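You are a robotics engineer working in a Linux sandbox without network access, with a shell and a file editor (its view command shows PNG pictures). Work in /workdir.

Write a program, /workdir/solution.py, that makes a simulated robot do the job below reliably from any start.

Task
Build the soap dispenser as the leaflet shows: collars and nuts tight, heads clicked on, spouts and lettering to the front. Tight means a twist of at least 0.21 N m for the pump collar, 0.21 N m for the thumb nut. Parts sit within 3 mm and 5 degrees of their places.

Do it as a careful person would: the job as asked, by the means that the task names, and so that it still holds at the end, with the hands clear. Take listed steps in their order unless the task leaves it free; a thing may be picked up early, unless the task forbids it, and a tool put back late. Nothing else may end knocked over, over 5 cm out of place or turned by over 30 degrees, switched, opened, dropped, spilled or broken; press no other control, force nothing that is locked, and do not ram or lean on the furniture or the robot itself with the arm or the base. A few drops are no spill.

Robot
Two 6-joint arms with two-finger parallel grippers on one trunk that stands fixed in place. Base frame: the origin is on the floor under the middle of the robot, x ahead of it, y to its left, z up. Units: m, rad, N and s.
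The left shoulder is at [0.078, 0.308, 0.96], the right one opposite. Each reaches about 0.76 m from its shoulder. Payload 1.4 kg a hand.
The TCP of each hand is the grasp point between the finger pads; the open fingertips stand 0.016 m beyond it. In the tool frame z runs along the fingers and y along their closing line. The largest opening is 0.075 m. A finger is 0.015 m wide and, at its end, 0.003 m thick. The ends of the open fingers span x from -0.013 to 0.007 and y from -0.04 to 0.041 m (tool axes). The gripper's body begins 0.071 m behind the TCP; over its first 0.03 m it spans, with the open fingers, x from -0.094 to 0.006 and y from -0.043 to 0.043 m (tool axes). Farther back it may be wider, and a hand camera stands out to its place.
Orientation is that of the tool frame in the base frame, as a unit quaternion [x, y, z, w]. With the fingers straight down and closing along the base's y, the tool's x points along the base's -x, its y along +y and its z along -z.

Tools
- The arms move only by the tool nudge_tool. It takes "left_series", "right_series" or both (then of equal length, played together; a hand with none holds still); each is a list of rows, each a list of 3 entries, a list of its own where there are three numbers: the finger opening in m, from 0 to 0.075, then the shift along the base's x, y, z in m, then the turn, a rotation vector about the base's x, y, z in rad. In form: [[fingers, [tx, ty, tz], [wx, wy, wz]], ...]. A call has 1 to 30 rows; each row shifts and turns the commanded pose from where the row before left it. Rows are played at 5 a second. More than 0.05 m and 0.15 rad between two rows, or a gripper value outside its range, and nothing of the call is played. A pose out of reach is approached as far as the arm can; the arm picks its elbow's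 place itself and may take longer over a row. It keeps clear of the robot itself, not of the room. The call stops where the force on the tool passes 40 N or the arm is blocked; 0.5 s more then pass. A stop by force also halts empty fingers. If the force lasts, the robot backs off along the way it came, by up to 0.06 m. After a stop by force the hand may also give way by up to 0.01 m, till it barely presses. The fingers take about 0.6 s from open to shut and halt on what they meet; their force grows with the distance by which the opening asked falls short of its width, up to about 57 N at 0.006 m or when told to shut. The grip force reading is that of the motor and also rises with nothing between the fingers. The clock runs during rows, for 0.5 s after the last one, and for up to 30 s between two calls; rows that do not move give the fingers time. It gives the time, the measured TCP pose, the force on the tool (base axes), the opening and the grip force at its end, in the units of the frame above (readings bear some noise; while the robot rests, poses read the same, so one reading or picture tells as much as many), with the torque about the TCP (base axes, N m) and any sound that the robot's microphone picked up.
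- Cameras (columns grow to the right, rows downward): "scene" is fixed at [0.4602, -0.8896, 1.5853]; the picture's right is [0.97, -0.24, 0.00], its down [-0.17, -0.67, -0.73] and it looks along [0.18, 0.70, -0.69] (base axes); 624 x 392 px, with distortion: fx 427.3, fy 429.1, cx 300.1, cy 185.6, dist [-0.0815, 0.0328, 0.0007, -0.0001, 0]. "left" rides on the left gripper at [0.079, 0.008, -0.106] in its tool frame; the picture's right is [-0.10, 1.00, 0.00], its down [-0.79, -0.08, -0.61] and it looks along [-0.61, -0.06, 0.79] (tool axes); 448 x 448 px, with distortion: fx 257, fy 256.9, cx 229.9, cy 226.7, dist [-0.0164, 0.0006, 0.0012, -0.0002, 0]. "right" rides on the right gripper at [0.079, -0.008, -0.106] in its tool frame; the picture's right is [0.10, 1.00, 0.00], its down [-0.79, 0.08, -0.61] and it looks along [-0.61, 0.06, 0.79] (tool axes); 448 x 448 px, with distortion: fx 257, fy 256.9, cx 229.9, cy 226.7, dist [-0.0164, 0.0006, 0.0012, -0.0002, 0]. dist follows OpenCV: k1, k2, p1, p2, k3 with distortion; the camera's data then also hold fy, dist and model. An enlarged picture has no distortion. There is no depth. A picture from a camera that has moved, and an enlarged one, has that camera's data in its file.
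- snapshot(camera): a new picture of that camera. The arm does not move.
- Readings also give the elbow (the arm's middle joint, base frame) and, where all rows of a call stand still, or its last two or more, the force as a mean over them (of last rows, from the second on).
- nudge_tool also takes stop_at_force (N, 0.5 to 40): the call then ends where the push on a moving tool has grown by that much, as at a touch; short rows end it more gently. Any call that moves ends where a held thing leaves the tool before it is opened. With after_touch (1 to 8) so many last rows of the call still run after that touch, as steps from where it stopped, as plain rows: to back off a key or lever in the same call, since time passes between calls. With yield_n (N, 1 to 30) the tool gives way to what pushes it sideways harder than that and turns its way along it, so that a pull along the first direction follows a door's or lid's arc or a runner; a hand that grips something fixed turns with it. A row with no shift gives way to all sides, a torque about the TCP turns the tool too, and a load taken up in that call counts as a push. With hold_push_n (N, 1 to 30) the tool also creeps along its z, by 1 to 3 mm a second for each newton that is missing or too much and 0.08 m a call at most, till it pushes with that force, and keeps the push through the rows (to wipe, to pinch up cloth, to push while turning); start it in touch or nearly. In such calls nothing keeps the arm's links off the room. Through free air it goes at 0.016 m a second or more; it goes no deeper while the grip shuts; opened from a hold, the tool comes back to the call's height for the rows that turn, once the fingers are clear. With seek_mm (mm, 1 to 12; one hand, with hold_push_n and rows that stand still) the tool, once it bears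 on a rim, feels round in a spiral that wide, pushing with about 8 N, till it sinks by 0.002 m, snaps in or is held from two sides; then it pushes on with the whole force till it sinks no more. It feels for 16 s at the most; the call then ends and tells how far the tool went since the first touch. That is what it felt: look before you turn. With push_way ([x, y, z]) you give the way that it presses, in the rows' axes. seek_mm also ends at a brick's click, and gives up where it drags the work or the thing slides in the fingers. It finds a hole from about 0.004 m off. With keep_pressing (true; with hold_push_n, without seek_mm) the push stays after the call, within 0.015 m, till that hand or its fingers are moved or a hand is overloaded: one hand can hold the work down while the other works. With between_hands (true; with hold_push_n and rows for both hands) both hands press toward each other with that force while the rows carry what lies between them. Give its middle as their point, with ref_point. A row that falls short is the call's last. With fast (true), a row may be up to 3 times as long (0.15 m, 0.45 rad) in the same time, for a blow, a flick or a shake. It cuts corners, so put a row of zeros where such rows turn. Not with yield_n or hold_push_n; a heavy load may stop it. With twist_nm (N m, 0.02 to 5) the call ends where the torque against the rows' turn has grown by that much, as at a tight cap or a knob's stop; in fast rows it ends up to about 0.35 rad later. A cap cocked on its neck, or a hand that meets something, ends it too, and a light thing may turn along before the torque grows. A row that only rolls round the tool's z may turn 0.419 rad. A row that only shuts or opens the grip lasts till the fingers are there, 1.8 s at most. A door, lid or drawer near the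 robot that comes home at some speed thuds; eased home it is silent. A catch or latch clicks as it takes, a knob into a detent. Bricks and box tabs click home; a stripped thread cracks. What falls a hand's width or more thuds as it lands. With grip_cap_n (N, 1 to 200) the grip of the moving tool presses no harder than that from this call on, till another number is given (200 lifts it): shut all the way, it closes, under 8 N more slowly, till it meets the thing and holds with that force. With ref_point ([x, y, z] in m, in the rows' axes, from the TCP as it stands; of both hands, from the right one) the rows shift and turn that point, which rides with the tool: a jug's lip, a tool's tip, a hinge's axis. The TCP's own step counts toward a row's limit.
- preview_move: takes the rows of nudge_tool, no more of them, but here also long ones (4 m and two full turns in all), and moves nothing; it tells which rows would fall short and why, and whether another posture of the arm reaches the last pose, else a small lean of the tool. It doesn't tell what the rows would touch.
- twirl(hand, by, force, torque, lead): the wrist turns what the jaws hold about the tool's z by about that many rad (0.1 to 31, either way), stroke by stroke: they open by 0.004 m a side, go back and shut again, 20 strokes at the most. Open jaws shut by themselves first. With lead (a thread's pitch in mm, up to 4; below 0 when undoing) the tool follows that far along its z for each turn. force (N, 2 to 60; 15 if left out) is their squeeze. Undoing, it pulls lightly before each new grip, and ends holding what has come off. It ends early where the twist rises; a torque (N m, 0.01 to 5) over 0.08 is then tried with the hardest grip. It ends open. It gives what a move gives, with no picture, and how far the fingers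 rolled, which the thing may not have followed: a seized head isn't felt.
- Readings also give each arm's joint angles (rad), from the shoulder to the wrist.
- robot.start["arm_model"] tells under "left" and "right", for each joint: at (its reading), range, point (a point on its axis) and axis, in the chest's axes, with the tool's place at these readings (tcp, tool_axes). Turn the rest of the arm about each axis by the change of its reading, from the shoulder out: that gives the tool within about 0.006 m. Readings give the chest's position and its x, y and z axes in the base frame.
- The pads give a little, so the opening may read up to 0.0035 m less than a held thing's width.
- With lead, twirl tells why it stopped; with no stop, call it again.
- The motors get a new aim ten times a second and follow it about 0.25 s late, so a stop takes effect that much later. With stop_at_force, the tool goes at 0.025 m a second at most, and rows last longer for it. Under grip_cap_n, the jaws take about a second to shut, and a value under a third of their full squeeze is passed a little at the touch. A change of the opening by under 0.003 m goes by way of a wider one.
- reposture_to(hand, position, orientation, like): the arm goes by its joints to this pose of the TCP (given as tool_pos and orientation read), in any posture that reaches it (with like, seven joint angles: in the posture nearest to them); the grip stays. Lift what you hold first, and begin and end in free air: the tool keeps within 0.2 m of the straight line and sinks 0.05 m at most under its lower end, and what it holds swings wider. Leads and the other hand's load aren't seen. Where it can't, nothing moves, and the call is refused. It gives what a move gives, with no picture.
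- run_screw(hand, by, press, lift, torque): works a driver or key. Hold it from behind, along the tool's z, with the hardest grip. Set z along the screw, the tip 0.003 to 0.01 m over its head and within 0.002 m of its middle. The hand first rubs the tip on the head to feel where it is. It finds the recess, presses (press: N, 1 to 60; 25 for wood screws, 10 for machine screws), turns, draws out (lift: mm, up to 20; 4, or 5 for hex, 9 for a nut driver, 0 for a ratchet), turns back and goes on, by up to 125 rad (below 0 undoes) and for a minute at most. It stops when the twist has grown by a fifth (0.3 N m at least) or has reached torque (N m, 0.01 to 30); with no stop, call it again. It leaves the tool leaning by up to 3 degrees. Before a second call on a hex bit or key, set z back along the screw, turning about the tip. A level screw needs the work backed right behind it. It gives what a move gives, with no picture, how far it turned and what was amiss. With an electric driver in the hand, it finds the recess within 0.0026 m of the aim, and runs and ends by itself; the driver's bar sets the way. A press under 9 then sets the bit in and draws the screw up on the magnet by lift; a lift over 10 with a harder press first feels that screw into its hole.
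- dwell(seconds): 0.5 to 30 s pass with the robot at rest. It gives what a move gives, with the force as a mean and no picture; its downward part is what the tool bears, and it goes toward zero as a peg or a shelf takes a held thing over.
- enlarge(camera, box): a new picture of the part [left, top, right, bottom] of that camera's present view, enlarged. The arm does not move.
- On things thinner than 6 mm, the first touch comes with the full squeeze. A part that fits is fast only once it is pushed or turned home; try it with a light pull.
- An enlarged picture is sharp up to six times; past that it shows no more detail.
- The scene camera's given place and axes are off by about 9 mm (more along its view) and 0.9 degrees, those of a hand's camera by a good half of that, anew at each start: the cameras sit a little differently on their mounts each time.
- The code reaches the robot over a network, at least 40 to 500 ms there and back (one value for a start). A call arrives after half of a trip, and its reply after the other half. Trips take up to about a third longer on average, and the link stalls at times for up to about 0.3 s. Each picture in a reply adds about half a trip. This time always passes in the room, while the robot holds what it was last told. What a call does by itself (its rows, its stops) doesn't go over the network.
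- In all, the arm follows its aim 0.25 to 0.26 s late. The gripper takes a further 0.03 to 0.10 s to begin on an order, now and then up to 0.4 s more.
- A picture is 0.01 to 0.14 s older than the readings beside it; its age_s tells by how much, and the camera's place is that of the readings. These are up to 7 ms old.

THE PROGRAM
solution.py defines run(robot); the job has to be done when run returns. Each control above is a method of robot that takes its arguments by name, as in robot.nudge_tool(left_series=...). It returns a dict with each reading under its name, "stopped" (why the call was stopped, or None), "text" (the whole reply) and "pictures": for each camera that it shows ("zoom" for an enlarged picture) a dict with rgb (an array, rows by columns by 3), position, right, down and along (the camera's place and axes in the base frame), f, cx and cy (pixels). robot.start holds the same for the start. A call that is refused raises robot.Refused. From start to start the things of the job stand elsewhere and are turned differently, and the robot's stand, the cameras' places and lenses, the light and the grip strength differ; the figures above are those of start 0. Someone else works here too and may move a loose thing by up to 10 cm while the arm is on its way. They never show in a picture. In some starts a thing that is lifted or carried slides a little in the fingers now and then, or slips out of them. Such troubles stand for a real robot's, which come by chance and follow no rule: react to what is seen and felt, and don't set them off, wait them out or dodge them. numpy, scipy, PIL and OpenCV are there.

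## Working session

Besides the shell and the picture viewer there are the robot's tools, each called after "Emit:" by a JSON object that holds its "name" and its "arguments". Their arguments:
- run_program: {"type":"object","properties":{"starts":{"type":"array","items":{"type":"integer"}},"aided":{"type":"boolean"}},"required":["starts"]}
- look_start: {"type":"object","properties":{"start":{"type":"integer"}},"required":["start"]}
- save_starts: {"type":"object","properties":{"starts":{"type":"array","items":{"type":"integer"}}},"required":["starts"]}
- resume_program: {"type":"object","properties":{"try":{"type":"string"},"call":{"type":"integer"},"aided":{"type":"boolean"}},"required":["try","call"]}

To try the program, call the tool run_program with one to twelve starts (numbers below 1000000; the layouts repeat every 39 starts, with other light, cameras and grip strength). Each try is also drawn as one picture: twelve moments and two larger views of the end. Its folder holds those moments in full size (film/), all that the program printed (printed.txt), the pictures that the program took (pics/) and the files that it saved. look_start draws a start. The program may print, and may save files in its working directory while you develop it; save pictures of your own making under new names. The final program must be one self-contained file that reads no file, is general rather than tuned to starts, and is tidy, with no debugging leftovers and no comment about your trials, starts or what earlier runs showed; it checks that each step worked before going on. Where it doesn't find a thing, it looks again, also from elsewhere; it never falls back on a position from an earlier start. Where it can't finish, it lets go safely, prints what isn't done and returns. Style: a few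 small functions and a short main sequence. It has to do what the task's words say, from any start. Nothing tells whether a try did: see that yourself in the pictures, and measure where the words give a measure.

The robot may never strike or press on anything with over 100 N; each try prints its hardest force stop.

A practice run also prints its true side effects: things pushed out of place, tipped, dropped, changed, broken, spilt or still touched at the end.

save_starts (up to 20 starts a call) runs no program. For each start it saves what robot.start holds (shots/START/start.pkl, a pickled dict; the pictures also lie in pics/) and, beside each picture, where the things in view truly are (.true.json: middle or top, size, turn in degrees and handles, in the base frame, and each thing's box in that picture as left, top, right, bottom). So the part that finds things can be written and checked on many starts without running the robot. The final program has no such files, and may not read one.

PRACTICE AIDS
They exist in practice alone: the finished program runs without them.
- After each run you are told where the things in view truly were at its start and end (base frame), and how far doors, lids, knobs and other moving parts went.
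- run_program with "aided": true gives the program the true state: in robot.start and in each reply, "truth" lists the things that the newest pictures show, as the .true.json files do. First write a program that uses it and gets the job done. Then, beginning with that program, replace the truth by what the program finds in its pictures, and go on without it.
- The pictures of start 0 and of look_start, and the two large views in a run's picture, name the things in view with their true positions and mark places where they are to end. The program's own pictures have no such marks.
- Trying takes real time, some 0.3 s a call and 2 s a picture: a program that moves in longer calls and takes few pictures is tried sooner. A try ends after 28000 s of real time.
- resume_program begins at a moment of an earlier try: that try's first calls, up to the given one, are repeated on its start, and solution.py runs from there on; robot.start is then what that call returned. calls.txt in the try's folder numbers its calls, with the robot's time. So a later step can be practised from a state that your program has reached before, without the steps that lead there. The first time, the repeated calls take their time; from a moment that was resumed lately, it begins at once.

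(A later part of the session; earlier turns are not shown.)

```bash
cd /workdir && cat src/c_see.py
```

```text
# ---------------------------------------------------------------- fitting models to pictures

# hue and its tolerance in degrees, least and most saturation
COLOURS = {'green': (135, 35, .25, 1), 'purple': (268, 32, .2, 1), 'orange': (28, 13, .62, 1),
           'gold': (50, 20, .4, 1), 'blue': (208, 22, .22, 1), 'grey': (0, 180, 0, .24), 'black': (0, 180, 0, .5)}
GOOD_FIT, GOOD_FIND = .17, .2


def camera_pose(picture):
    T = shift(picture['position'])
    T[:3, :3] = Rotation.from_matrix(np.c_[picture['right'], picture['down'], picture['along']]).as_matrix()
    return T


class View:
    """An undistorted picture, its edges, and the screens (shape, pose, margin) that stand in the way."""

    def __init__(self, picture, balance=1):
        self.focus, self.centre = picture['f'], np.array([picture['cx'], picture['cy']])
        self.size, self.screens, self.masks = np.array(picture['rgb'].shape[1::-1]), [], {}
        self.smooth = cv2.GaussianBlur((picture['rgb'] * balance).astype(np.float32), (0, 0), 1)
        light = self.smooth.mean(2, keepdims=True)
        layers = np.concatenate([light, 1.5 * (self.smooth - light)], 2)
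        gx, gy = cv2.Sobel(layers, -1, 1, 0) / 8, cv2.Sobel(layers, -1, 0, 1) / 8
        xx, xy, yy = (gx * gx).sum(2), (gx * gy).sum(2), (gy * gy).sum(2)
        floor = 3 * np.sqrt(np.median(xx + yy)) + .024 * cv2.GaussianBlur(light, (0, 0), 4) + .05
        self.tensor = np.stack([xx, xy, yy, floor], 2).astype(np.float32)

    def pixels(self, points):
        return points[..., :2] / points[..., 2:] * self.focus + self.centre

    def rays(self, pixels):
        return np.c_[(pixels - self.centre) / self.focus, np.ones(len(pixels))]

    def mask(self, colour):
        if colour not in self.masks:
            hue, saturation, value = cv2.split(cv2.cvtColor(self.smooth / 255, cv2.COLOR_RGB2HSV))
            middle, tolerance, least, most = COLOURS[colour]
            lit = value < .5 * np.percentile(value, 75) if colour == 'black' else value > .06
            self.masks[colour] = (lit & (abs((hue - middle + 180) % 360 - 180) <= tolerance)
                                  & (saturation >= least) & (saturation <= most))
        return self.masks[colour]

    def inside(self, pixels):
        return ((pixels > 3) & (pixels < self.size - 4)).all(-1)

    def sample(self, layer, pixels):
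        u, v = np.moveaxis(np.clip(np.round(pixels), 0, self.size - 1).astype(int), -1, 0)
        return layer[v, u]

    def screened(self, points, own=None):
        """Which points, given in the camera's frame, lie behind a screen."""
        hidden = np.zeros(len(points), bool)
        for shape, pose, margin in self.screens:
            if shape is not own:
                hidden |= shape.hides(apply(inv(pose), points), inv(pose)[:3, 3], margin)
        return hidden

    def shadow(self, *screens):
        """The pixels that these screens cover."""
        layer = np.zeros(self.size[::-1], np.uint8)
        for shape, pose, _ in screens:
            for ids, _, _ in shape.solids:
                seen = apply(pose, shape.points[ids])
                if seen[:, Z].min() > .01:
                    cv2.fillConvexPoly(layer, cv2.convexHull(self.pixels(seen).astype(np.int32)), 1)
        return cv2.dilate(layer, np.ones((7, 7))) > 0

    def tint(self, shape, T):
        """The share of a shape's visible inside that has its colour."""
        core = apply(T, shape.core)
        core = core[self.inside(self.pixels(core)) & ~self.screened(core, shape)]
        return self.sample(self.mask(shape.colour), self.pixels(core)).mean() if shape.colour and len(core) else 1.

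    def blurred(self, sigma):
        other = copy.copy(self)
        other.tensor = cv2.GaussianBlur(self.tensor, (0, 0), sigma)
        return other

    def edges(self, pixels, normals):
        """The strength of an edge across these normals, raw and on a scale from 0 to 1."""
        xx, xy, yy, floor = np.moveaxis(
            cv2.remap(self.tensor, pixels.astype(np.float32), None, cv2.INTER_LINEAR), -1, 0)
        a, b = normals.astype(np.float32).T[..., None]
        across = np.maximum(xx * a * a + 2 * xy * a * b + yy * b * b, 0)
        strength = np.maximum(np.sqrt(across) - 1.5 * np.sqrt(np.maximum(xx + yy - across, 0)), 0)
        return strength, (strength / (strength + floor + 1e-3)) ** 2


class Outline:
    """Evenly spaced points on the edges of a shape that can be seen in a view."""

    def __init__(self, view, shape, T, step=4., screened=True):
        seen = apply(T, shape.points)
        flat = view.pixels(np.c_[seen[:, :2], np.maximum(seen[:, 2], .005)])
        pairs = [shape.creases]
        for ids, _, outlined in shape.solids:
            if outlined:
                hull = ids[cv2.convexHull(flat[ids].astype(np.float32), returnPoints=False)[:, 0]]
                pairs.append(np.c_[hull, np.roll(hull, -1)])
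        pairs = np.concatenate(pairs)
        pairs = pairs[(seen[pairs, 2] > .02).all(1)]
        lengths = np.linalg.norm(flat[pairs[:, 1]] - flat[pairs[:, 0]], axis=1).clip(0, 2000)
        marks = np.arange(step / 2, lengths.sum(), step)
        which = np.searchsorted(np.cumsum(lengths), marks)
        self.view, self.pairs = view, pairs[which]
        self.shares = 1 - (np.cumsum(lengths)[which] - marks) / lengths[which]
        self.bind(shape)
        if screened:
            self.keep(view.inside(view.pixels(apply(T, self.points))))
            self.keep(~view.screened(apply(T, self.points), shape))
        self.keep(~shape.hides(self.points, inv(T)[:3, 3], -.15 * MM))

    def thinned(self, count, weights=None):
        """Keeps so many points, the more densely the greater their weights."""
        total = np.cumsum(np.ones(len(self.points)) if weights is None else weights)
        self.keep(np.unique(np.searchsorted(total, (np.arange(count) + .5) / count * total[-1])) if len(total) else [])
        return self

    def leverage(self, T, cov):
        """Shares by which the points count if each direction of doubt is to count alike."""
        _, normals, motion = self.project(T)
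        slope = np.einsum('ni,nij->nj', normals, motion)
        shares = (slope @ np.linalg.inv(slope.T @ slope + len(slope) / 10 * np.linalg.inv(cov)) * slope).sum(1)
        shares = np.minimum(shares / shares.mean(), 6) + .3
        return shares / shares.sum()

    def bind(self, shape):
        start, end = shape.points[self.pairs.T]
        self.points, self.tangents = start + self.shares[:, None] * (end - start), unit(end - start)

    def keep(self, chosen):
        for name in 'pairs', 'shares', 'points', 'tangents':
            setattr(self, name, getattr(self, name)[chosen])

    def project(self, T):
        """Pixels and edge normals of the points, and how the pixels move with the pose."""
        seen = apply(T, self.points)
        slope = np.concatenate([np.tile(np.eye(2), (len(seen), 1, 1)), -seen[:, :2, None] / seen[:, 2:, None]], 2)
        slope = slope * (self.view.focus / seen[:, 2:, None]) @ T[:3, :3]
        along = unit(np.einsum('nij,nj->ni', slope, self.tangents))
        motion = np.concatenate([slope, np.cross(self.points[:, None], slope)], 2)
        return self.view.pixels(seen), along[:, ::-1] * [1, -1], motion

    def match(self, T, sigma):
        """For each point the offset of the best edge nearby, its worth, and the offset's slope in the pose."""
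        pixels, normals, motion = self.project(T)
        steps = np.arange(-np.ceil(3 * sigma) - 1, np.ceil(3 * sigma) + 2)
        strength, worth = self.view.edges(pixels[:, None] + steps[:, None] * normals[:, None], normals)
        a, b, c = strength[:, :-2], strength[:, 1:-1], strength[:, 2:]
        offsets = steps[1:-1] + np.clip((a - c) / np.minimum(a - 2 * b + c, -1e-6) / 2, -.5, .5)
        worth = np.where((b >= a) & (b > c), worth[:, 1:-1] * np.exp(-(offsets / sigma) ** 2 / 2), 0)
        best = np.arange(len(pixels)), worth.argmax(1)
        return offsets[best], worth[best], np.einsum('ni,nij->nj', normals, motion)


def ball_grid(radii, limit):
    """Integer points inside an ellipsoid, or None if there are too many."""
    grid = np.zeros((1, 0))
    for k, radius in enumerate(radii):
        ticks = np.arange(-int(radius), int(radius) + 1)
        grid = np.c_[np.repeat(grid, len(ticks), 0), np.tile(ticks, len(grid))]
        grid = grid[((grid / radii[:k + 1]) ** 2).sum(1) <= 1]
        if len(grid) > limit:
            return None
    return grid


def peaks(scores, places, apart, count):
    """Indices of the best scores whose places lie apart."""
    scores, found = scores.copy(), []
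    while len(found) < count and len(scores) and scores.max() > -1:
        found.append(scores.argmax())
        scores[np.linalg.norm(places - places[found[-1]], axis=1) < apart] = -1
    return found


def guesses(view, shape, T, cov, count):
    """Searches the doubt about a pose; gives the likeliest poses and the coarseness in pixels."""
    outline = Outline(view, shape, T)
    if len(outline.points) < 12:
        return [], 0
    pixels, normals, motion = outline.thinned(140, outline.leverage(T, cov)).project(T)
    root = np.linalg.cholesky(cov)
    _, sizes, ways = np.linalg.svd(np.einsum('ni,nij->nj', normals, motion) @ root / len(pixels) ** .5, False)
    step = 2.2
    while (grid := ball_grid(3.2 * sizes / step + 1e-6, 9000)) is None:
        step *= 1.2
    sigmas = grid * step / (sizes + 1e-6)
    moves = sigmas @ ways @ root.T
    spots = pixels[:, None] + (motion @ moves.T).transpose(0, 2, 1)
    scores = view.blurred(step / 2).edges(spots, normals)[1].mean(0) * np.exp(-(sigmas ** 2).sum(1) / 80)
    return [T @ exp6(moves[i]) for i in peaks(scores, grid, 2.3, count)], step


class Fit:
    """A pose refined on the edges in a view, from a guess and against an expectation."""

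    def __init__(self, view, shape, guess, expected, cov, sigma):
        self.pose, self.score, self.count, self.tint, self.surprise = guess, 0, 0, 0, 0
        prior = np.linalg.inv(cov)
        for stage in np.geomspace(max(sigma, 1.2), 1.2, 4):
            outline = Outline(view, shape, self.pose)
            if len(outline.points) < 12:
                return
            for last in 0, 0, 1:
                offsets, worth, slope = outline.match(self.pose, stage)
                self.weight, self.pull = (slope.T * worth / stage ** 2 @ term for term in (slope, offsets))
                off = log6(inv(expected) @ self.pose)
                if not last or stage > 1.3:
                    self.pose = self.pose @ exp6(np.linalg.solve(self.weight + prior, self.pull - prior @ off))
        self.score, self.count, self.surprise = worth @ outline.leverage(self.pose, cov), len(worth), off @ prior @ off
        self.tint = view.tint(shape, self.pose)
        self.temper(outline.points)

    def temper(self, points, flaw=.2 * MM):
        """Limits the trust in the fit by what a small flaw of the model would do to it."""
        middle, eye = points.mean(0), inv(self.pose)[:3, 3]
        ratio = flaw / np.linalg.norm(points.std(0))
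        floor = np.diag([flaw ** 2 / 2] * 3 + [ratio ** 2] * 3)
        floor[:3, :3] += np.outer(middle - eye, middle - eye) * ratio ** 2
        carry = adjoint(shift(middle))
        damp = np.linalg.inv(np.eye(6) + self.weight @ carry @ floor @ carry.T)
        self.weight, self.pull = damp @ self.weight, damp @ self.pull

    def merit(self):
        return self.score * (.4 + .6 * self.tint) * np.exp(-self.surprise / 120)


def best_fit(view, shape, expected, cov, count=3):
    cov = cov + np.diag(doubt(.2, .2, .1, .1) ** 2)
    poses, step = guesses(view, shape, expected, cov, count)
    return max((Fit(view, shape, pose, expected, cov, 1.2 * step) for pose in poses), key=Fit.merit, default=None)


def pinned(view, shape, T, cov, pixels):
    """The doubt about a pose that is left once its place in the picture is known to so many pixels."""
    motion = Outline(view, shape, T, screened=False).project(T)[2].mean(0) / pixels
    return np.linalg.inv(np.linalg.inv(cov + np.diag(doubt(.2, .2, .1, .1) ** 2)) + motion.T @ motion)


def halo(view, shape, T):
    """Points, in the shape's frame, that are seen just outside of it."""
    points = shape.points[cv2.convexHull(view.pixels(apply(T, shape.points)).astype(np.float32), returnPoints=False)[:, 0]]
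    points = np.r_[points, points[:1]]
    along = np.r_[0, np.cumsum(np.linalg.norm(np.diff(points, axis=0), axis=1))]
    ring = np.transpose([np.interp(np.linspace(0, along[-1], 32), along, axis) for axis in points.T])
    sight = unit(ring - inv(T)[:3, 3])
    outward = unit(np.cross(np.gradient(ring, axis=0), sight))
    outward *= np.sign((outward * (ring - ring.mean(0))).sum())
    return ring + outward * (.012 * along[-1] + 3 * T[Z, 3] / view.focus)


def coloured_share(view, colour, pixels):
    clear = view.inside(pixels) & ~view.sample(view.blind, pixels)
    return (view.sample(view.mask(colour), pixels) & clear).sum(-1) / (clear.sum(-1) + 1e-9), clear.mean(-1)


def sightings(view, shape, to_camera, poses, spacing):
    """Scores poses in the room, all turned alike, by colour and by edges blurred to the spacing in pixels."""
    seen = lambda points, places: view.pixels(apply(to_camera, points @ poses[0, :3, :3].T + places[:, None]))
    scores, places = np.zeros(len(poses)), poses[:, :3, 3]
    pixels = seen(shape.core, places)
    tint, in_view = coloured_share(view, shape.colour, pixels)
    tiles = np.where((tint > .55) & (in_view > .45), pixels.mean(1) // (32 * spacing) @ [1, 100], np.nan)
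    for tile in np.unique(tiles[tiles == tiles]):
        ids = np.flatnonzero(tiles == tile)
        ids = ids[np.argsort(-tint[ids])[:400]]
        T = to_camera @ poses[ids[0]]
        outline = Outline(view, shape, T, 2 * spacing, screened=False).thinned(90)
        if len(outline.points) > 5:
            pixels = seen(outline.points, places[ids])
            worth = view.edges(pixels.swapaxes(0, 1), outline.project(T)[1])[1].T
            clear = view.inside(pixels) & ~view.sample(view.blind, pixels)
            spill = coloured_share(view, shape.colour, seen(halo(view, shape, T), places[ids]))[0]
            scores[ids] = ((worth * clear).sum(1) / (.6 * clear.sum(1) + .4 * clear.shape[1])
                           * tint[ids] ** 2 * (1 - spill / 2) ** 3)
    return scores
```

```bash
cd /workdir && cat src/d_arm.py
```

```text
# ---------------------------------------------------------------- what is believed about poses

class Belief:
    """A Kalman filter over the errors of all its members: arms, cameras and things."""

    def __init__(self):
        self.cov, self.members = np.zeros((0, 0)), []

    def join(self, member, size):
        member.belief, member.slot = self, slice(len(self.cov), len(self.cov) + size)
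        self.cov = np.pad(self.cov, (0, size))
        self.members.append(member)

    def fade(self, slot, keep, spread):
        """Scales down what is known of some errors and adds fresh doubt to them."""
        keep = keep * np.ones(len(spread))
        self.cov[slot] *= keep[:, None]
        self.cov[:, slot] *= keep
        self.cov[slot, slot] += np.diag(np.square(spread))

    def relation(self, viewer, thing):
        """The pose of a thing in the viewer's frame, and how it changes with the errors."""
        pose = thing.pose()
        return inv(viewer.pose()) @ pose, adjoint(inv(pose)) @ (thing.twists() - viewer.twists())

    def expect(self, viewer, thing):
        pose, J = self.relation(viewer, thing)
        return pose, J @ self.cov @ J.T

    def learn(self, viewer, thing, seen, weight, pull=0):
        total = np.zeros(len(self.cov))
        for _ in range(3):
            pose, J = self.relation(viewer, thing)
            gain = self.cov @ J.T @ np.linalg.inv(np.eye(6) + weight @ J @ self.cov @ J.T)
            step = gain @ (weight @ (log6(inv(pose) @ seen) + J @ total) + pull) - total
            total += step
            for member in self.members:
                member.correct(step[member.slot])
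        self.cov -= gain @ weight @ J @ self.cov
        self.cov = (self.cov + self.cov.T) / 2


class Thing:
    """Something with a pose in the frame of its parent: the room (None), an arm or another thing."""

    def __init__(self, belief, name, shape=None):
        self.name, self.shape, self.parent, self.local = name, shape, None, None
        belief.join(self, 6)

    def put(self, parent, local, spread, pivot=None):
        self.parent, self.local = parent, local
        self.belief.fade(self.slot, 0, 0 * spread)
        self.loosen(spread, pivot)

    def loosen(self, spread, pivot=None):
        """Adds doubt, in the parent's axes and about the thing's origin or a pivot."""
        lever = adjoint(np.eye(4) if pivot is None else shift(pivot - self.local[:3, 3]))
        self.belief.cov[self.slot, self.slot] += lever * spread ** 2 @ lever.T

    def outer(self):
        return self.parent.pose() if self.parent else np.eye(4)

    def pose(self):
        return self.outer() @ self.local

    def twists(self):
        J = self.parent.twists() if self.parent else np.zeros((6, len(self.belief.cov)))
        J[:, self.slot] = adjoint(self.outer() @ shift(self.local[:3, 3]))
        return J

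    def correct(self, step):
        if self.local is not None:
            self.local = nudged(self.local, step)


# ---------------------------------------------------------------- one arm

DEAD_BAND = np.array([7, 20, 14, 15, 12, 12]) * 1e-3     # how far friction lets a joint trail its command
STIFFNESS = np.array([80, 80, 80, 10, 10, 10])           # N m per rad
# A joint's error is an offset, a sag under gravity, a backlash and a drift that changes as the arm moves.
ERRORS = np.array([[0] * 6, [0, 1, 3, 7, 7, 0], [-3, -1, 0, 0, -2, -3], [0] * 6]) * 1e-3
ERROR_SPREAD = np.array([[35] * 6, [0, 1, 2, 5, 5, 0], [1.5, 1, 1, 1, 2, 2], [1.5, 1.5, 2, 4, 4, 4]]) * 1e-3


class Arm:
    def __init__(self, robot, belief, name):
        self.robot, self.name, self.side = robot, name, 1 if name == 'left' else -1
        self.base, self.lens = np.array([.06, .3 * self.side, .96]), robot.start['pictures'][name]
        gripper_grey = self.lens['rgb'][370:440, 160:300].mean((0, 1))
        self.balance = gripper_grey.mean() / gripper_grey
        belief.join(self, ERRORS.size)
        belief.fade(self.slot, 0, ERROR_SPREAD.ravel())
        self.errors, self.way, self.sag, self.held = ERRORS.copy(), np.zeros(6), np.zeros(6), None
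        self.opening, self.command = WIDEST, self.tool_reading(robot.start)
        self.q = solve_joints(self.base, self.command)
        self.read(robot.start)
        self.mount = inv(self.command) @ camera_pose(self.lens)
        self.camera = Thing(belief, 'camera')
        self.camera.put(self, self.mount, doubt(4.5, 4.5, .4, .4))

    def tool_reading(self, reply):
        T = shift(reply[self.name + '_tool_pos'])
        T[:3, :3] = Rotation.from_quat(reply[self.name + '_orientation']).as_matrix()
        return T

    def read(self, reply):
        self.width, self.squeeze = reply[self.name + '_gripper_width'], reply[self.name + '_gripper_force']
        self.arrive(solve_joints(self.base, self.tool_reading(reply)))

    def arrive(self, q, jolt=0.):
        keep = np.exp(-np.linalg.norm(q - self.q) / .6 - jolt)
        self.q = q
        self.errors[-1] *= keep
        self.belief.fade(slice(self.slot.stop - 6, self.slot.stop), keep, ERROR_SPREAD[-1] * np.sqrt(1 - keep ** 2))

    def causes(self, q):
        return np.array([np.ones(6), gravity_torques(joint_frames(self.base, q)), self.way, np.ones(6)])

    def error(self, q):
        return (self.errors * self.causes(q)).sum(0)

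    def joints(self):
        return self.q + self.error(self.q)

    def frames(self):
        return joint_frames(self.base, self.joints())

    def pose(self):
        return self.frames()[-1]

    def bodies(self, margin=0):
        frames, shapes = self.frames(), (*limb_shapes(margin), hand_shape(round(self.width / MM)))
        return list(zip(shapes, frames[[2, 6, 6]]))

    def twists(self):
        J = np.zeros((6, len(self.belief.cov)))
        J[:, self.slot] = np.tile(joint_twists(self.frames(), np.zeros(3)), 4) * self.causes(self.q).ravel()
        return J

    def correct(self, step):
        self.errors += step.reshape(-1, 6)

    def slack(self, T):
        """How far the joints stay from their limits in one or many tool poses."""
        q = solve_joints(self.base, T)
        read = q - self.errors[0]
        return np.minimum(np.minimum(read - LOWEST, HIGHEST - read).min(-1), q[..., 2] - LOWEST[2])

    def send(self, commands, **options):
        """Plays commanded joint angles, one a row."""
        rows, limit = [], np.array([.049, .148]) * (3 if options.get('fast') else 1)
        for q in commands:
            target = joint_frames(self.base, np.clip(q, LOWEST, HIGHEST))[-1]
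            step = gap(self.command, target)
            count = int((np.linalg.norm(step.reshape(2, 3), axis=1) / limit).max()) + 1
            rows += [[self.opening, *(step / count).reshape(2, 3).tolist()]] * count
            self.command = target
        for first in range(0, len(rows), 30):
            reply = self.robot.nudge_tool(**{self.name + '_series': rows[first:first + 30]}, **options)
            self.read(reply)
            if reply['stopped'] or 'out of reach' in reply['text']:
                self.command = self.tool_reading(reply)
                raise Trouble(f'the {self.name} arm was stopped: {reply["stopped"] or "out of reach"}')
        return reply

    def follow(self, path, pace=1., hold=2, **options):
        """Moves along true joint angles, leading each joint by its dead band; tells which way each went last."""
        path = np.array([self.q] + [q - self.error(q) for q in path])
        tools = [joint_frames(self.base, q)[-1] for q in path]
        steps = np.linalg.norm(np.reshape(list(map(gap, tools, tools[1:])), (-1, 2, 3)), axis=2)
        along = np.r_[0, np.cumsum((steps / [.04, .125]).max(1) / pace + 1e-6)]
        count = int(along[-1] + 1.6 * min(along[-1], 1)) + 1
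        speed = np.minimum(np.minimum(.55 * np.arange(1, count + 1), .15 * np.arange(count, 0, -1) ** 1.6), 1)
        marks = np.cumsum(speed) / speed.sum() * along[-1]
        commands, anchor, way = [], self.q, np.zeros(6)
        for q in np.transpose([np.interp(marks, along, joint) for joint in path.T]):
            moves = abs(q - anchor) > .003
            way, anchor = np.where(moves, np.sign(q - anchor), way), np.where(moves, q, anchor)
            commands.append(q + self.sag + DEAD_BAND * way - self.errors[2] * (way - self.way) * abs(way))
        self.way = np.where(way, way, self.way)
        self.send(commands + commands[-1:] * hold, **options)
        return way

    def sweep(self, poses, **options):
        """Moves through tool poses in free air, by the joints."""
        corners = [self.joints(), *solve_joints(self.base, np.array(poses))]
        way = self.follow([q for a, b in zip(corners, corners[1:]) for q in np.linspace(a, b, 7)[1:]], **options)
        lag = solve_joints(self.base, self.command) - self.q - DEAD_BAND * way
        self.sag = np.clip(self.sag + .4 * (lag - self.sag) * abs(way), -DEAD_BAND, DEAD_BAND)

    def slide(self, *poses, pace=.4, **options):
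        """Moves through tool poses along straight lines."""
        corners = [self.pose(), *poses]
        line = [between(a, b, share) for a, b in zip(corners, poses) for share in (.25, .5, .75, 1)]
        self.follow(solve_joints(self.base, np.array(line)), pace, **options)

    def miss(self, target, tip, above):
        """How far the tool's point tip is off a target and how the joints change that.

        With a height above the target, the miss is that of the spot where sinking would bring it down.
        """
        frames = self.frames()
        now = frames[-1] @ shift(tip)
        miss, J = gap(now, target @ shift(tip)), joint_twists(frames, now[:3, 3])
        shear = np.eye(6) - np.outer(J[:, 1] / J[Z, 1] * [1, 1, 0, 1, 1, 1] * bool(above), np.eye(6)[Z])
        return shear @ miss + above * np.eye(6)[Z], shear @ J

    def trim(self, target, tip, allowed, above=0, tries=6):
        """Taps the sticky joints until the miss is as small as allowed; tells whether it already was."""
        urge, asked, before = np.zeros(6), np.zeros(6), self.q
        for count in range(tries):
            miss, J = self.miss(target, tip, above)
            if (abs(miss) < allowed).all():
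                return count == 0
            step = least_effort(J / allowed[:, None], miss / allowed)
            stuck = (step * asked > 0) & ((self.q - before) * np.sign(asked) < .4 * abs(asked))
            urge = np.where(stuck, np.minimum(urge + .35, 1), 0)
            tap = np.sign(step) * DEAD_BAND * (1.25 + urge) + np.clip(1.4 * step, -.02, .02)
            asked, before = step, self.q
            self.send(self.q + self.sag + step + np.outer([1, 0, 0], tap * (step != 0)))
            self.way = np.clip(self.way + (self.q - before) * (step != 0) / .0025, -1, 1)
        return False

    def bearing(self, force):
        """How far the commanded joint angles must lead for the hand to bear straight down with a force."""
        frames = self.frames()
        return self.sag - force * joint_twists(frames, apply(frames[-1], PINCH))[Z] / STIFFNESS

    def sink(self, depth, force):
        """Lowers the hand by its shoulder alone; tells whether it got so deep without pressing harder than force."""
        height, push = lambda: apply(self.pose(), PINCH)[Z], -2
        floor, self.way[1] = height() - depth, 1
        while height() > floor and push <= force:
            before, lead = height(), self.bearing(max(push, 0))
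            lead[1] += DEAD_BAND[1] + .014 + .004 * min(push, 0)
            self.send([self.q + lead] * 2)
            push = push + max(1, push / 3) if before - height() < .7 * MM else min(push, max(push - 1, -2))
        return height() <= floor

    def relax(self):
        self.send([self.q + self.sag] * 2)

    def grip(self, opening, force=200):
        self.opening = float(np.clip(opening, 0, WIDEST))
        self.send([solve_joints(self.base, self.command)], grip_cap_n=force)

    def photograph(self, points=None, margin=.01):
        """An enlarged view of these points of the room, or the whole view."""
        size = len(self.lens['rgb']) - 1
        middle, half = np.full(2, size / 2), size / 2
        if points is not None:
            seen = apply(inv(self.camera.pose()), points)
            depth = np.maximum(seen[:, 2:], .04)
            pixels = np.clip(seen[:, :2] / depth * self.lens['f'] + [self.lens['cx'], self.lens['cy']], 0, size)
            half = np.clip(np.ptp(pixels, axis=0).max() / 2 + margin * self.lens['f'] / depth.mean(), 38, half)
            middle = np.clip((pixels.min(0) + pixels.max(0)) / 2, half, size - half)
        picture = self.robot.enlarge(camera=self.name, box=np.r_[middle - half, middle + half].tolist())['pictures']['zoom']
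        self.arrive(solve_joints(self.base, camera_pose(picture) @ inv(self.mount)), .03)
        return View(picture, self.balance)


def least_effort(J, miss):
    """Joint steps that remove a scaled miss, sparing the big joints and leaving alone all that it can."""
    ease = np.array([1.5, 1.5, 1, 6, 6, 6]) * 1e-3 * max(1, abs(miss).max() / 2)
    solve = lambda free: ease * free * np.linalg.solve(
        (J * ease * free).T @ (J * ease * free) + .1 * np.eye(6), (J * ease * free).T @ miss)
    free = np.ones(6)
    for joint in 2, 0, 1, 5, 3, 4:
        trial = free * (np.arange(6) != joint)
        if abs(miss - J @ solve(trial)).max() < .7:
            free = trial
    return solve(free)
```

```bash
cd /workdir && cat src/e_cell.py src/f_move.py
```

```text
# ---------------------------------------------------------------- the work place and how it is looked at

NESTED, ADRIFT = doubt(1.5, .4, 2, 2), doubt(60, .4, .3, 8)


def apparent_radius(view, arm, shape):
    """About how many pixels a shape on the table reaches from its middle."""
    return view.focus / (arm.camera.pose()[Z, 3] - TABLE) * np.linalg.norm(np.ptp(shape.points, axis=0)) / 2.4


class Cell:
    """The arms, the things, and what the cameras tell about them."""

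    def __init__(self, robot):
        self.belief = belief = Belief()
        self.left, self.right = self.arms = [Arm(robot, belief, name) for name in ('left', 'right')]
        self.mats = [Thing(belief, 'left mat', left_mat_shape(True)), Thing(belief, 'right mat', right_mat_shape())]
        self.room, self.shelf = room_shape(), Shape().box((-100, 130), (-420, 420), (840, 895))
        self.bracket = Thing(belief, 'bracket', bracket_shape())
        self.plates = [Thing(belief, colour + ' plate', plate_shape(colour)) for colour in ROWS]
        self.refills = [Thing(belief, colour + ' refill', refill_shape(colour)) for colour in ROWS]
        self.inserts, self.collars, self.heads, self.nuts = (
            [Thing(belief, f'{name} {k + 1}', shape()) for k in range(count)] for name, shape, count in (
                ('insert', insert_shape, 3), ('collar', collar_shape, 3), ('head', head_shape, 3),
                ('nut', nut_shape, 2)))
        self.bar = Thing(belief, 'lock bar', bar_shape())

    def other(self, arm):
        return self.arms[arm is self.left]

    def known(self, *but):
        return [thing for thing in self.belief.members
                if getattr(thing, 'shape', None) and thing.local is not None and thing not in but]

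    def floor(self, points):
        """Index of the mat under each point, or -1 for the table."""
        index = np.full(len(points), -1)
        for k, mat in enumerate(self.mats):
            if mat.local is not None:
                block = mat.shape.blocks[0]
                index[(abs(apply(inv(mat.pose()), points) - block[:3]) < block[3:6])[:, :2].all(1)] = k
        return index

    def hang_screens(self, view, arm, thing):
        to_camera = inv(arm.camera.pose())
        view.screens = [(other.shape, to_camera @ other.pose(), 0 if other is thing.parent else .6 * MM)
                        for other in self.known(thing)]
        view.screens += [(shape, to_camera @ pose, 4 * MM) for shape, pose in self.other(arm).bodies()]
        view.screens += [(arm.bodies()[-1][0], to_camera @ arm.pose(), 1.5 * MM)]

    def measure(self, view, arm, thing):
        """Fits a thing near where it is believed to be, and learns from the fit if it is good."""
        self.hang_screens(view, arm, thing)
        fit = best_fit(view, thing.shape, *self.belief.expect(arm.camera, thing))
        good = fit is not None and fit.count >= 25 and (fit.merit() > GOOD_FIT or fit.score > .42) and fit.surprise < 45
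        if good:
            self.belief.learn(arm.camera, thing, fit.pose, fit.weight, fit.pull)
        return good

    def look(self, arm, *things, at=None, margin=.012):
        """Measures things in one picture that frames them, or the points at; tells which were seen."""
        points = np.concatenate([apply(thing.pose(), thing.shape.points) for thing in things]) if at is None else at
        view = arm.photograph(points, margin)
        return [self.measure(view, arm, thing) for thing in things]

    def measure_fingers(self, arm):
        """Learns from the fingers' outline how the camera sits on the hand."""
        view = arm.photograph(apply(arm.pose(), np.zeros((1, 3))), arm.width / 2 + .024)
        fit = best_fit(view, hand_shape(round(arm.width / MM)), *self.belief.expect(arm.camera, arm), 5)
        good = fit is not None and fit.merit() > .25
        if good:
            self.belief.learn(arm.camera, arm, fit.pose, fit.weight, fit.pull)
        return good

    def resting_poses(self, view, arm, thing, region, spacing, yaws):
        """Batches of poses, turned alike, in which a thing could rest on pixels of its colour."""
        shape, camera = thing.shape, arm.camera.pose()
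        mask = cv2.dilate(view.mask(shape.colour).astype(np.uint8), np.ones((5, 5))) | view.blind
        pixels = np.mgrid[:view.size[0]:spacing, :view.size[1]:spacing].reshape(2, -1).T
        rays = view.rays(pixels[view.sample(mask, pixels) > 0]) @ camera[:3, :3].T
        rays = rays[rays[:, Z] < -.1]
        bulk = shape.blocks[shape.blocks[:, 3:6].prod(1).argmax(), :3]
        for rest in shape.rests:
            on = lambda level: camera[:3, 3] + rays * ((level + apply(rest, bulk)[Z] - camera[Z, 3]) / rays[:, Z])[:, None]
            places = on(TABLE + MAT * ((self.floor(on(TABLE + MAT / 2)) >= 0) | (thing in self.mats)))
            places = places[region(places)]
            for yaw in yaws(rest) if len(places) else ():
                poses = np.tile(turn(Z, yaw) @ rest, (len(places), 1, 1))
                poses[:, :3, 3] = places - poses[0, :3, :3] @ bulk
                yield poses

    def likely_poses(self, view, arm, thing, region, sector, spacing):
        shape, to_camera = thing.shape, inv(arm.camera.pose())
        step = np.clip(1.5 * spacing / apparent_radius(view, arm, shape), 3 * DEG, 15 * DEG)

        def yaws(rest):
            half = min(sector, np.pi / len(shape.turns)) if rest[Z, Z] ** 2 > .99 else np.pi
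            return np.arange(-int(half / step), int(half / step) + 1) * step

        batches, blurred = list(self.resting_poses(view, arm, thing, region, spacing, yaws)), view.blurred(spacing / 2)
        if not batches:
            return []
        poses = np.concatenate(batches)
        scores = np.concatenate([sightings(blurred, shape, to_camera, batch, spacing) for batch in batches])
        best = np.argsort(-scores)[:min(3000, (scores > scores.max() / 3).sum())]
        marks = np.c_[poses[best, :3, 3], poses[best, 2, :3] * .03, poses[best, :2, 2] * .03, poses[best, :2, 0] * .03 / len(shape.turns)]
        return [poses[best[k]] for k in peaks(scores[best], marks, .018, 6)]

    def discover(self, view, arm, thing, region, sector=np.pi, nests=()):
        """Searches a view for a thing that sits in one of its nests, or rests in a region, turned within a sector."""
        thing.parent, thing.local = None, None
        self.hang_screens(view, arm, thing)
        view.blind = view.shadow(*view.screens[-4:])
        spacing = int(np.clip(apparent_radius(view, arm, thing.shape) / 16, 3, 11))
        for options in lambda: nests, lambda: [(None, T) for T in self.likely_poses(view, arm, thing, region, sector, spacing)]:
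            tried = [(*self.try_pose(view, arm, thing, *option, spacing), option) for option in options()]
            merit, fit, (parent, local) = max(tried, key=lambda entry: entry[0], default=(0, None, (None, None)))
            if merit > GOOD_FIND:
                thing.put(parent, local, NESTED if parent else ADRIFT)
                return fit
        thing.parent, thing.local = None, None

    def try_pose(self, view, arm, thing, parent, local, spacing):
        thing.put(parent, local, NESTED if parent else ADRIFT)
        if self.crowded(thing):
            return 0, None
        self.hang_screens(view, arm, thing)
        shape, (expected, cov) = thing.shape, self.belief.expect(arm.camera, thing)
        fit = best_fit(view, shape, expected, cov if parent else pinned(view, shape, expected, cov, spacing), 2)
        if not fit or fit.count < 20:
            return 0, None
        spill = 0 if parent else coloured_share(view, shape.colour, view.pixels(apply(fit.pose, halo(view, shape, fit.pose))))[0]
        return fit.merit() * fit.tint * (1 - spill / 2) ** 2, fit

    def crowded(self, thing):
        """Whether a thing, as it is believed to lie, would be deep inside another."""
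        core = apply(thing.pose(), thing.shape.core)
        return any((other.shape.distance(apply(inv(other.pose()), core)) < 0).mean() > .3
                   for other in self.known(thing, *self.mats))


# ---------------------------------------------------------------- moving without touching

def obstacles(cell, *but):
    fixed = [(cell.shelf, np.eye(4))]
    if cell.mats[1].local is not None:
        fixed.append((cell.room, cell.mats[1].pose()))
    return fixed + [(thing.shape, thing.pose()) for thing in cell.known(*but)]


def surroundings(cell, arm):
    return obstacles(cell, arm.held) + cell.other(arm).bodies(45)


def clearance(balls, poses, bodies, far=.05):
    """For each pose, the least distance from spheres in its frame to these bodies."""
    centres = balls[:, :3] @ poses[:, :3, :3].swapaxes(1, 2) + poses[:, None, :3, 3]
    radii, room = np.tile(balls[:, 3], (len(poses), 1)), np.full(centres.shape[:2], far)
    for shape, pose in bodies:
        local = apply(inv(pose), centres)
        near = (abs(local - shape.middle()) < np.ptp(shape.points, axis=0) / 2 + far + radii[..., None]).all(2)
        room[near] = np.minimum(room[near], shape.distance(local[near]) - radii[near])
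    return room.min(1)


def as_balls(points):
    return np.c_[points, np.zeros(len(points))]


def laden_balls(arm):
    load = [as_balls(apply(arm.held.local, arm.held.shape.cloud))] if arm.held else []
    return np.concatenate([hand_balls(arm.width), hand_balls(max(arm.width, arm.opening)), *load])


def raised(arm, T, height):
    """A pose within reach that is like T, but at least so high."""
    outward = unit((T[:3, 3] - arm.base) * [1, 1, 0])
    lift = UP * max(height - T[Z, 3], 0)
    options = np.array([nudged(T, np.r_[lift - .06 * k * outward * DEG * 6, np.cross(outward, UP) * k * 3 * DEG])
                        for k in range(16)])
    return options[np.minimum(arm.slack(options), .03).argmax()]


def go(cell, arm, target, hold=3):
    """Takes the hand to a pose by the lowest way that keeps clear of everything."""
    here, balls, bodies, ways = arm.pose(), laden_balls(arm), surroundings(cell, arm), []
    for height in 0, .85, .9, .95, 1, 1.05, 1.1:
        ends = [raised(arm, T, height) for T in (here, target)]
        for corners in ([target],) if not height else ([*ends, target], [ends[0], home(arm), ends[1], target]):
            joints = [arm.joints(), *solve_joints(arm.base, np.array(corners))]
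            poses = np.array([joint_frames(arm.base, q)[-1] for a, b in zip(joints, joints[1:])
                              for q in np.linspace(a, b, int(abs(b - a).max() / .035) + 2)])
            along = np.r_[0, np.cumsum(np.linalg.norm(np.diff(poses[:, :3, 3], axis=0), axis=1))]
            room = clearance(balls, poses, bodies)
            wanted = np.minimum(np.minimum(room[0] + .2 * along, room[-1] + .2 * (along[-1] - along)), .03)
            ways.append((along[-1] + 60 * max((wanted - room).max() - .002, 0), room.min() - min(room[0], room[-1], 0), corners))
            if ways[-1][0] == along[-1]:
                break
        if ways[-1][0] == along[-1]:
            break
    _, least, corners = min(ways, key=lambda way: way[0])
    if least < -.002:
        raise Trouble(f'the {arm.name} hand has no free way')
    arm.sweep(corners, hold=hold)


def home(arm):
    return hand_at([.27, .34 * arm.side, 1.07], 0, 15 * DEG)


def take_turn(cell, arm):
    """Sends the other arm home before this one works."""
    other = cell.other(arm)
    if np.linalg.norm(gap(other.pose(), home(other))[:3]) > .06:
        go(cell, other, home(other), hold=0)


def vantage(cell, arm, point, distance, yaw=0., pitch=15., room=.035, drawback=lambda eye: 0):
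    """A free pose from which the camera sees a point well, near the given yaw off the arm's line and pitch."""
    line = np.arctan2(*(point - arm.base)[1::-1])
    options = np.array(list(itertools.product(range(-90, 91, 15), range(-16, 57, 8), (8, 16, 24), (1, 1.15, 1.3, 1.6))))
    poses = np.array([hand_at([0, 0, 0], line + a * DEG, b * DEG) for a, b, _, _ in options])
    sight = np.c_[-np.sin(options[:, 2] * DEG), 0 * options[:, 2], np.cos(options[:, 2] * DEG)] * options[:, 3:] * distance
    poses[:, :3, 3] = point - np.einsum('nij,nj->ni', poses[:, :3, :3], sight + arm.mount[:3, 3])
    costs = (((options - [yaw, pitch, 18, 1]) / [30, 15, 10, .25]) ** 2).sum(1)
    order = np.argsort(costs)
    order = order[arm.slack(poses[order]) > .06][:300]
    order = order[clearance(laden_balls(arm), poses[order], surroundings(cell, arm), room + .001) > room]
    least, best = np.inf, None
    for k in itertools.takewhile(lambda k: costs[k] < least, order):
        cost = costs[k] + drawback(apply(poses[k], arm.mount[:3, 3]))
        if cost < least:
            least, best = cost, poses[k]
    return best


def view_from(cell, arm, point, distance, yaw=0., pitch=15., room=.035):
    take_turn(cell, arm)
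    pose = vantage(cell, arm, np.asarray(point), distance, yaw, pitch, room)
    if pose is not None:
        go(cell, arm, pose)
    return pose is not None


# ---------------------------------------------------------------- finding things

def centre(thing):
    return apply(thing.pose(), thing.shape.middle())


def within(point, radius):
    return lambda places: np.linalg.norm((places - point)[:, :2], axis=1) < radius


def on_table(cell):
    def region(places):
        x, y, _ = apply(inv(cell.mats[1].pose()), places).T
        return (x > -.29) & (x < np.where(y > .42, .22, .07)) & (y > -.4) & (y < 1.03)
    return region


def confirm(cell, arm, thing, **options):
    """Searches again, from near by and enlarged, where a thing was glimpsed, and learns from what is seen."""
    place, size = centre(thing), np.linalg.norm(np.ptp(thing.shape.points, axis=0))
    for yaw in 0, 40:
        if view_from(cell, arm, place, .2 + .55 * size, yaw, 10, .05):
            view = arm.photograph(place[None], .02 + size * .6)
            fit = cell.discover(view, arm, thing, within(place, .03 + size / 4), nests=nests(cell, thing), **options)
            if fit:
                cell.belief.learn(arm.camera, thing, fit.pose, fit.weight, fit.pull)
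                return True
    thing.parent, thing.local = None, None
    return False


def comb(cell, things, lookouts, region, distance=.4, **options):
    """Looks at places (arm, point, yaw) one after another until all these things are found."""
    for arm, point, yaw in lookouts:
        if things and view_from(cell, arm, point, distance, yaw, 10):
            view = arm.photograph()
            glimpsed = [thing for thing in things if cell.discover(view, arm, thing, region, **options)]
            things = [thing for thing in things if thing not in glimpsed or not confirm(cell, arm, thing, **options)]
    if things:
        raise Trouble('cannot find the ' + ', '.join(thing.name for thing in things))


def calibrate(cell, arm, mat):
    """Finds how the camera sits, finds the arm's mat, and learns the joints' errors from several views of it."""
    for opening in .02, .04, .03, .012:
        arm.grip(opening)
        if cell.measure_fingers(arm) and opening > .02:
            break
    arm.opening = WIDEST
    lookouts = [(arm, [x, y * arm.side, TABLE], 0) for y in (.3, .45, .15) for x in (.43, .55, .33)]
    comb(cell, [mat], lookouts, lambda places: places[:, Y] * arm.side > 0, .46, sector=20 * DEG)
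    for yaw, pitch, distance in (0, 30, .4), (-60, 15, .38), (-30, -5, .36), (60, 15, .38), (30, 35, .36):
        if view_from(cell, arm, centre(mat) * [1, 1, 0] + UP * TABLE, distance, yaw, pitch, .05):
            cell.look(arm, mat)


def nests(cell, thing):
    """Where a part may sit in the kit's holders: (mat, pose on it)."""
    left, right = cell.mats
    if thing in cell.plates:
        return [(left, shift(.075, y, 0)) for y in (.09, 0, -.09)]
    if thing in cell.inserts:
        return [(right, shift(0, y, .0035)) for y in (.062, 0, -.062)]
    return [(left, shift(0, 0, .008))] if thing is cell.bar else []


def take_stock(cell, arm, mat, things):
    """Finds the small parts on a mat; gives those that are not there."""
    middle = centre(mat) * [1, 1, 0] + UP * TABLE
    for yaw, ahead in (0, .02), (0, .12), (-35, .06), (35, .06):
        if things and view_from(cell, arm, middle + [ahead, 0, ahead / 2], .3, yaw):
            view = arm.photograph(apply(mat.pose(), mat.shape.points), .02)
            cell.measure(view, arm, mat)
            for thing in list(things):
                region = lambda places: (cell.floor(places) == cell.mats.index(mat)) & (not nests(cell, thing))
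                fit = cell.discover(view, arm, thing, region, nests=nests(cell, thing))
                if fit:
                    cell.belief.learn(arm.camera, thing, fit.pose, fit.weight, fit.pull)
                    things.remove(thing)
    return things


def table_lookouts(cell, point):
    """Places from which to search the table, those near a point first."""
    places = apply(cell.mats[1].pose(), [(x, y, 0) for x in (-.17, .03) for y in (-.2, .05, .3, .55, .8)])
    places = sorted(places, key=lambda place: np.linalg.norm(place - point))
    return [(cell.arms[int(place[Y] < -.05)], place, yaw) for yaw in (0, 45, -45) for place in places]


def survey(cell):
    for arm in cell.arms:
        arm.sweep([home(arm)])
    for arm, mat in zip(cell.arms, cell.mats):
        calibrate(cell, arm, mat)
    cell.mats[0].shape = left_mat_shape()
    missing = take_stock(cell, cell.right, cell.mats[1], cell.inserts + cell.collars + cell.nuts + cell.heads)
    between_mats = (centre(cell.mats[0]) + centre(cell.mats[1])) / 2 * [1, 1, 0] + UP * TABLE
    lookouts = [(cell.right, between_mats, 0), *table_lookouts(cell, between_mats)]
    comb(cell, [cell.bracket], lookouts, on_table(cell), .42)
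    for arm in cell.right, cell.left:
        if view_from(cell, arm, centre(cell.bracket), .36, 0, 20):
            cell.look(arm, cell.bracket)
    missing += take_stock(cell, cell.left, cell.mats[0], cell.plates + [cell.bar])
    comb(cell, cell.refills + missing, table_lookouts(cell, centre(cell.mats[0]) + [.1, 0, 0]), on_table(cell), .4)
```

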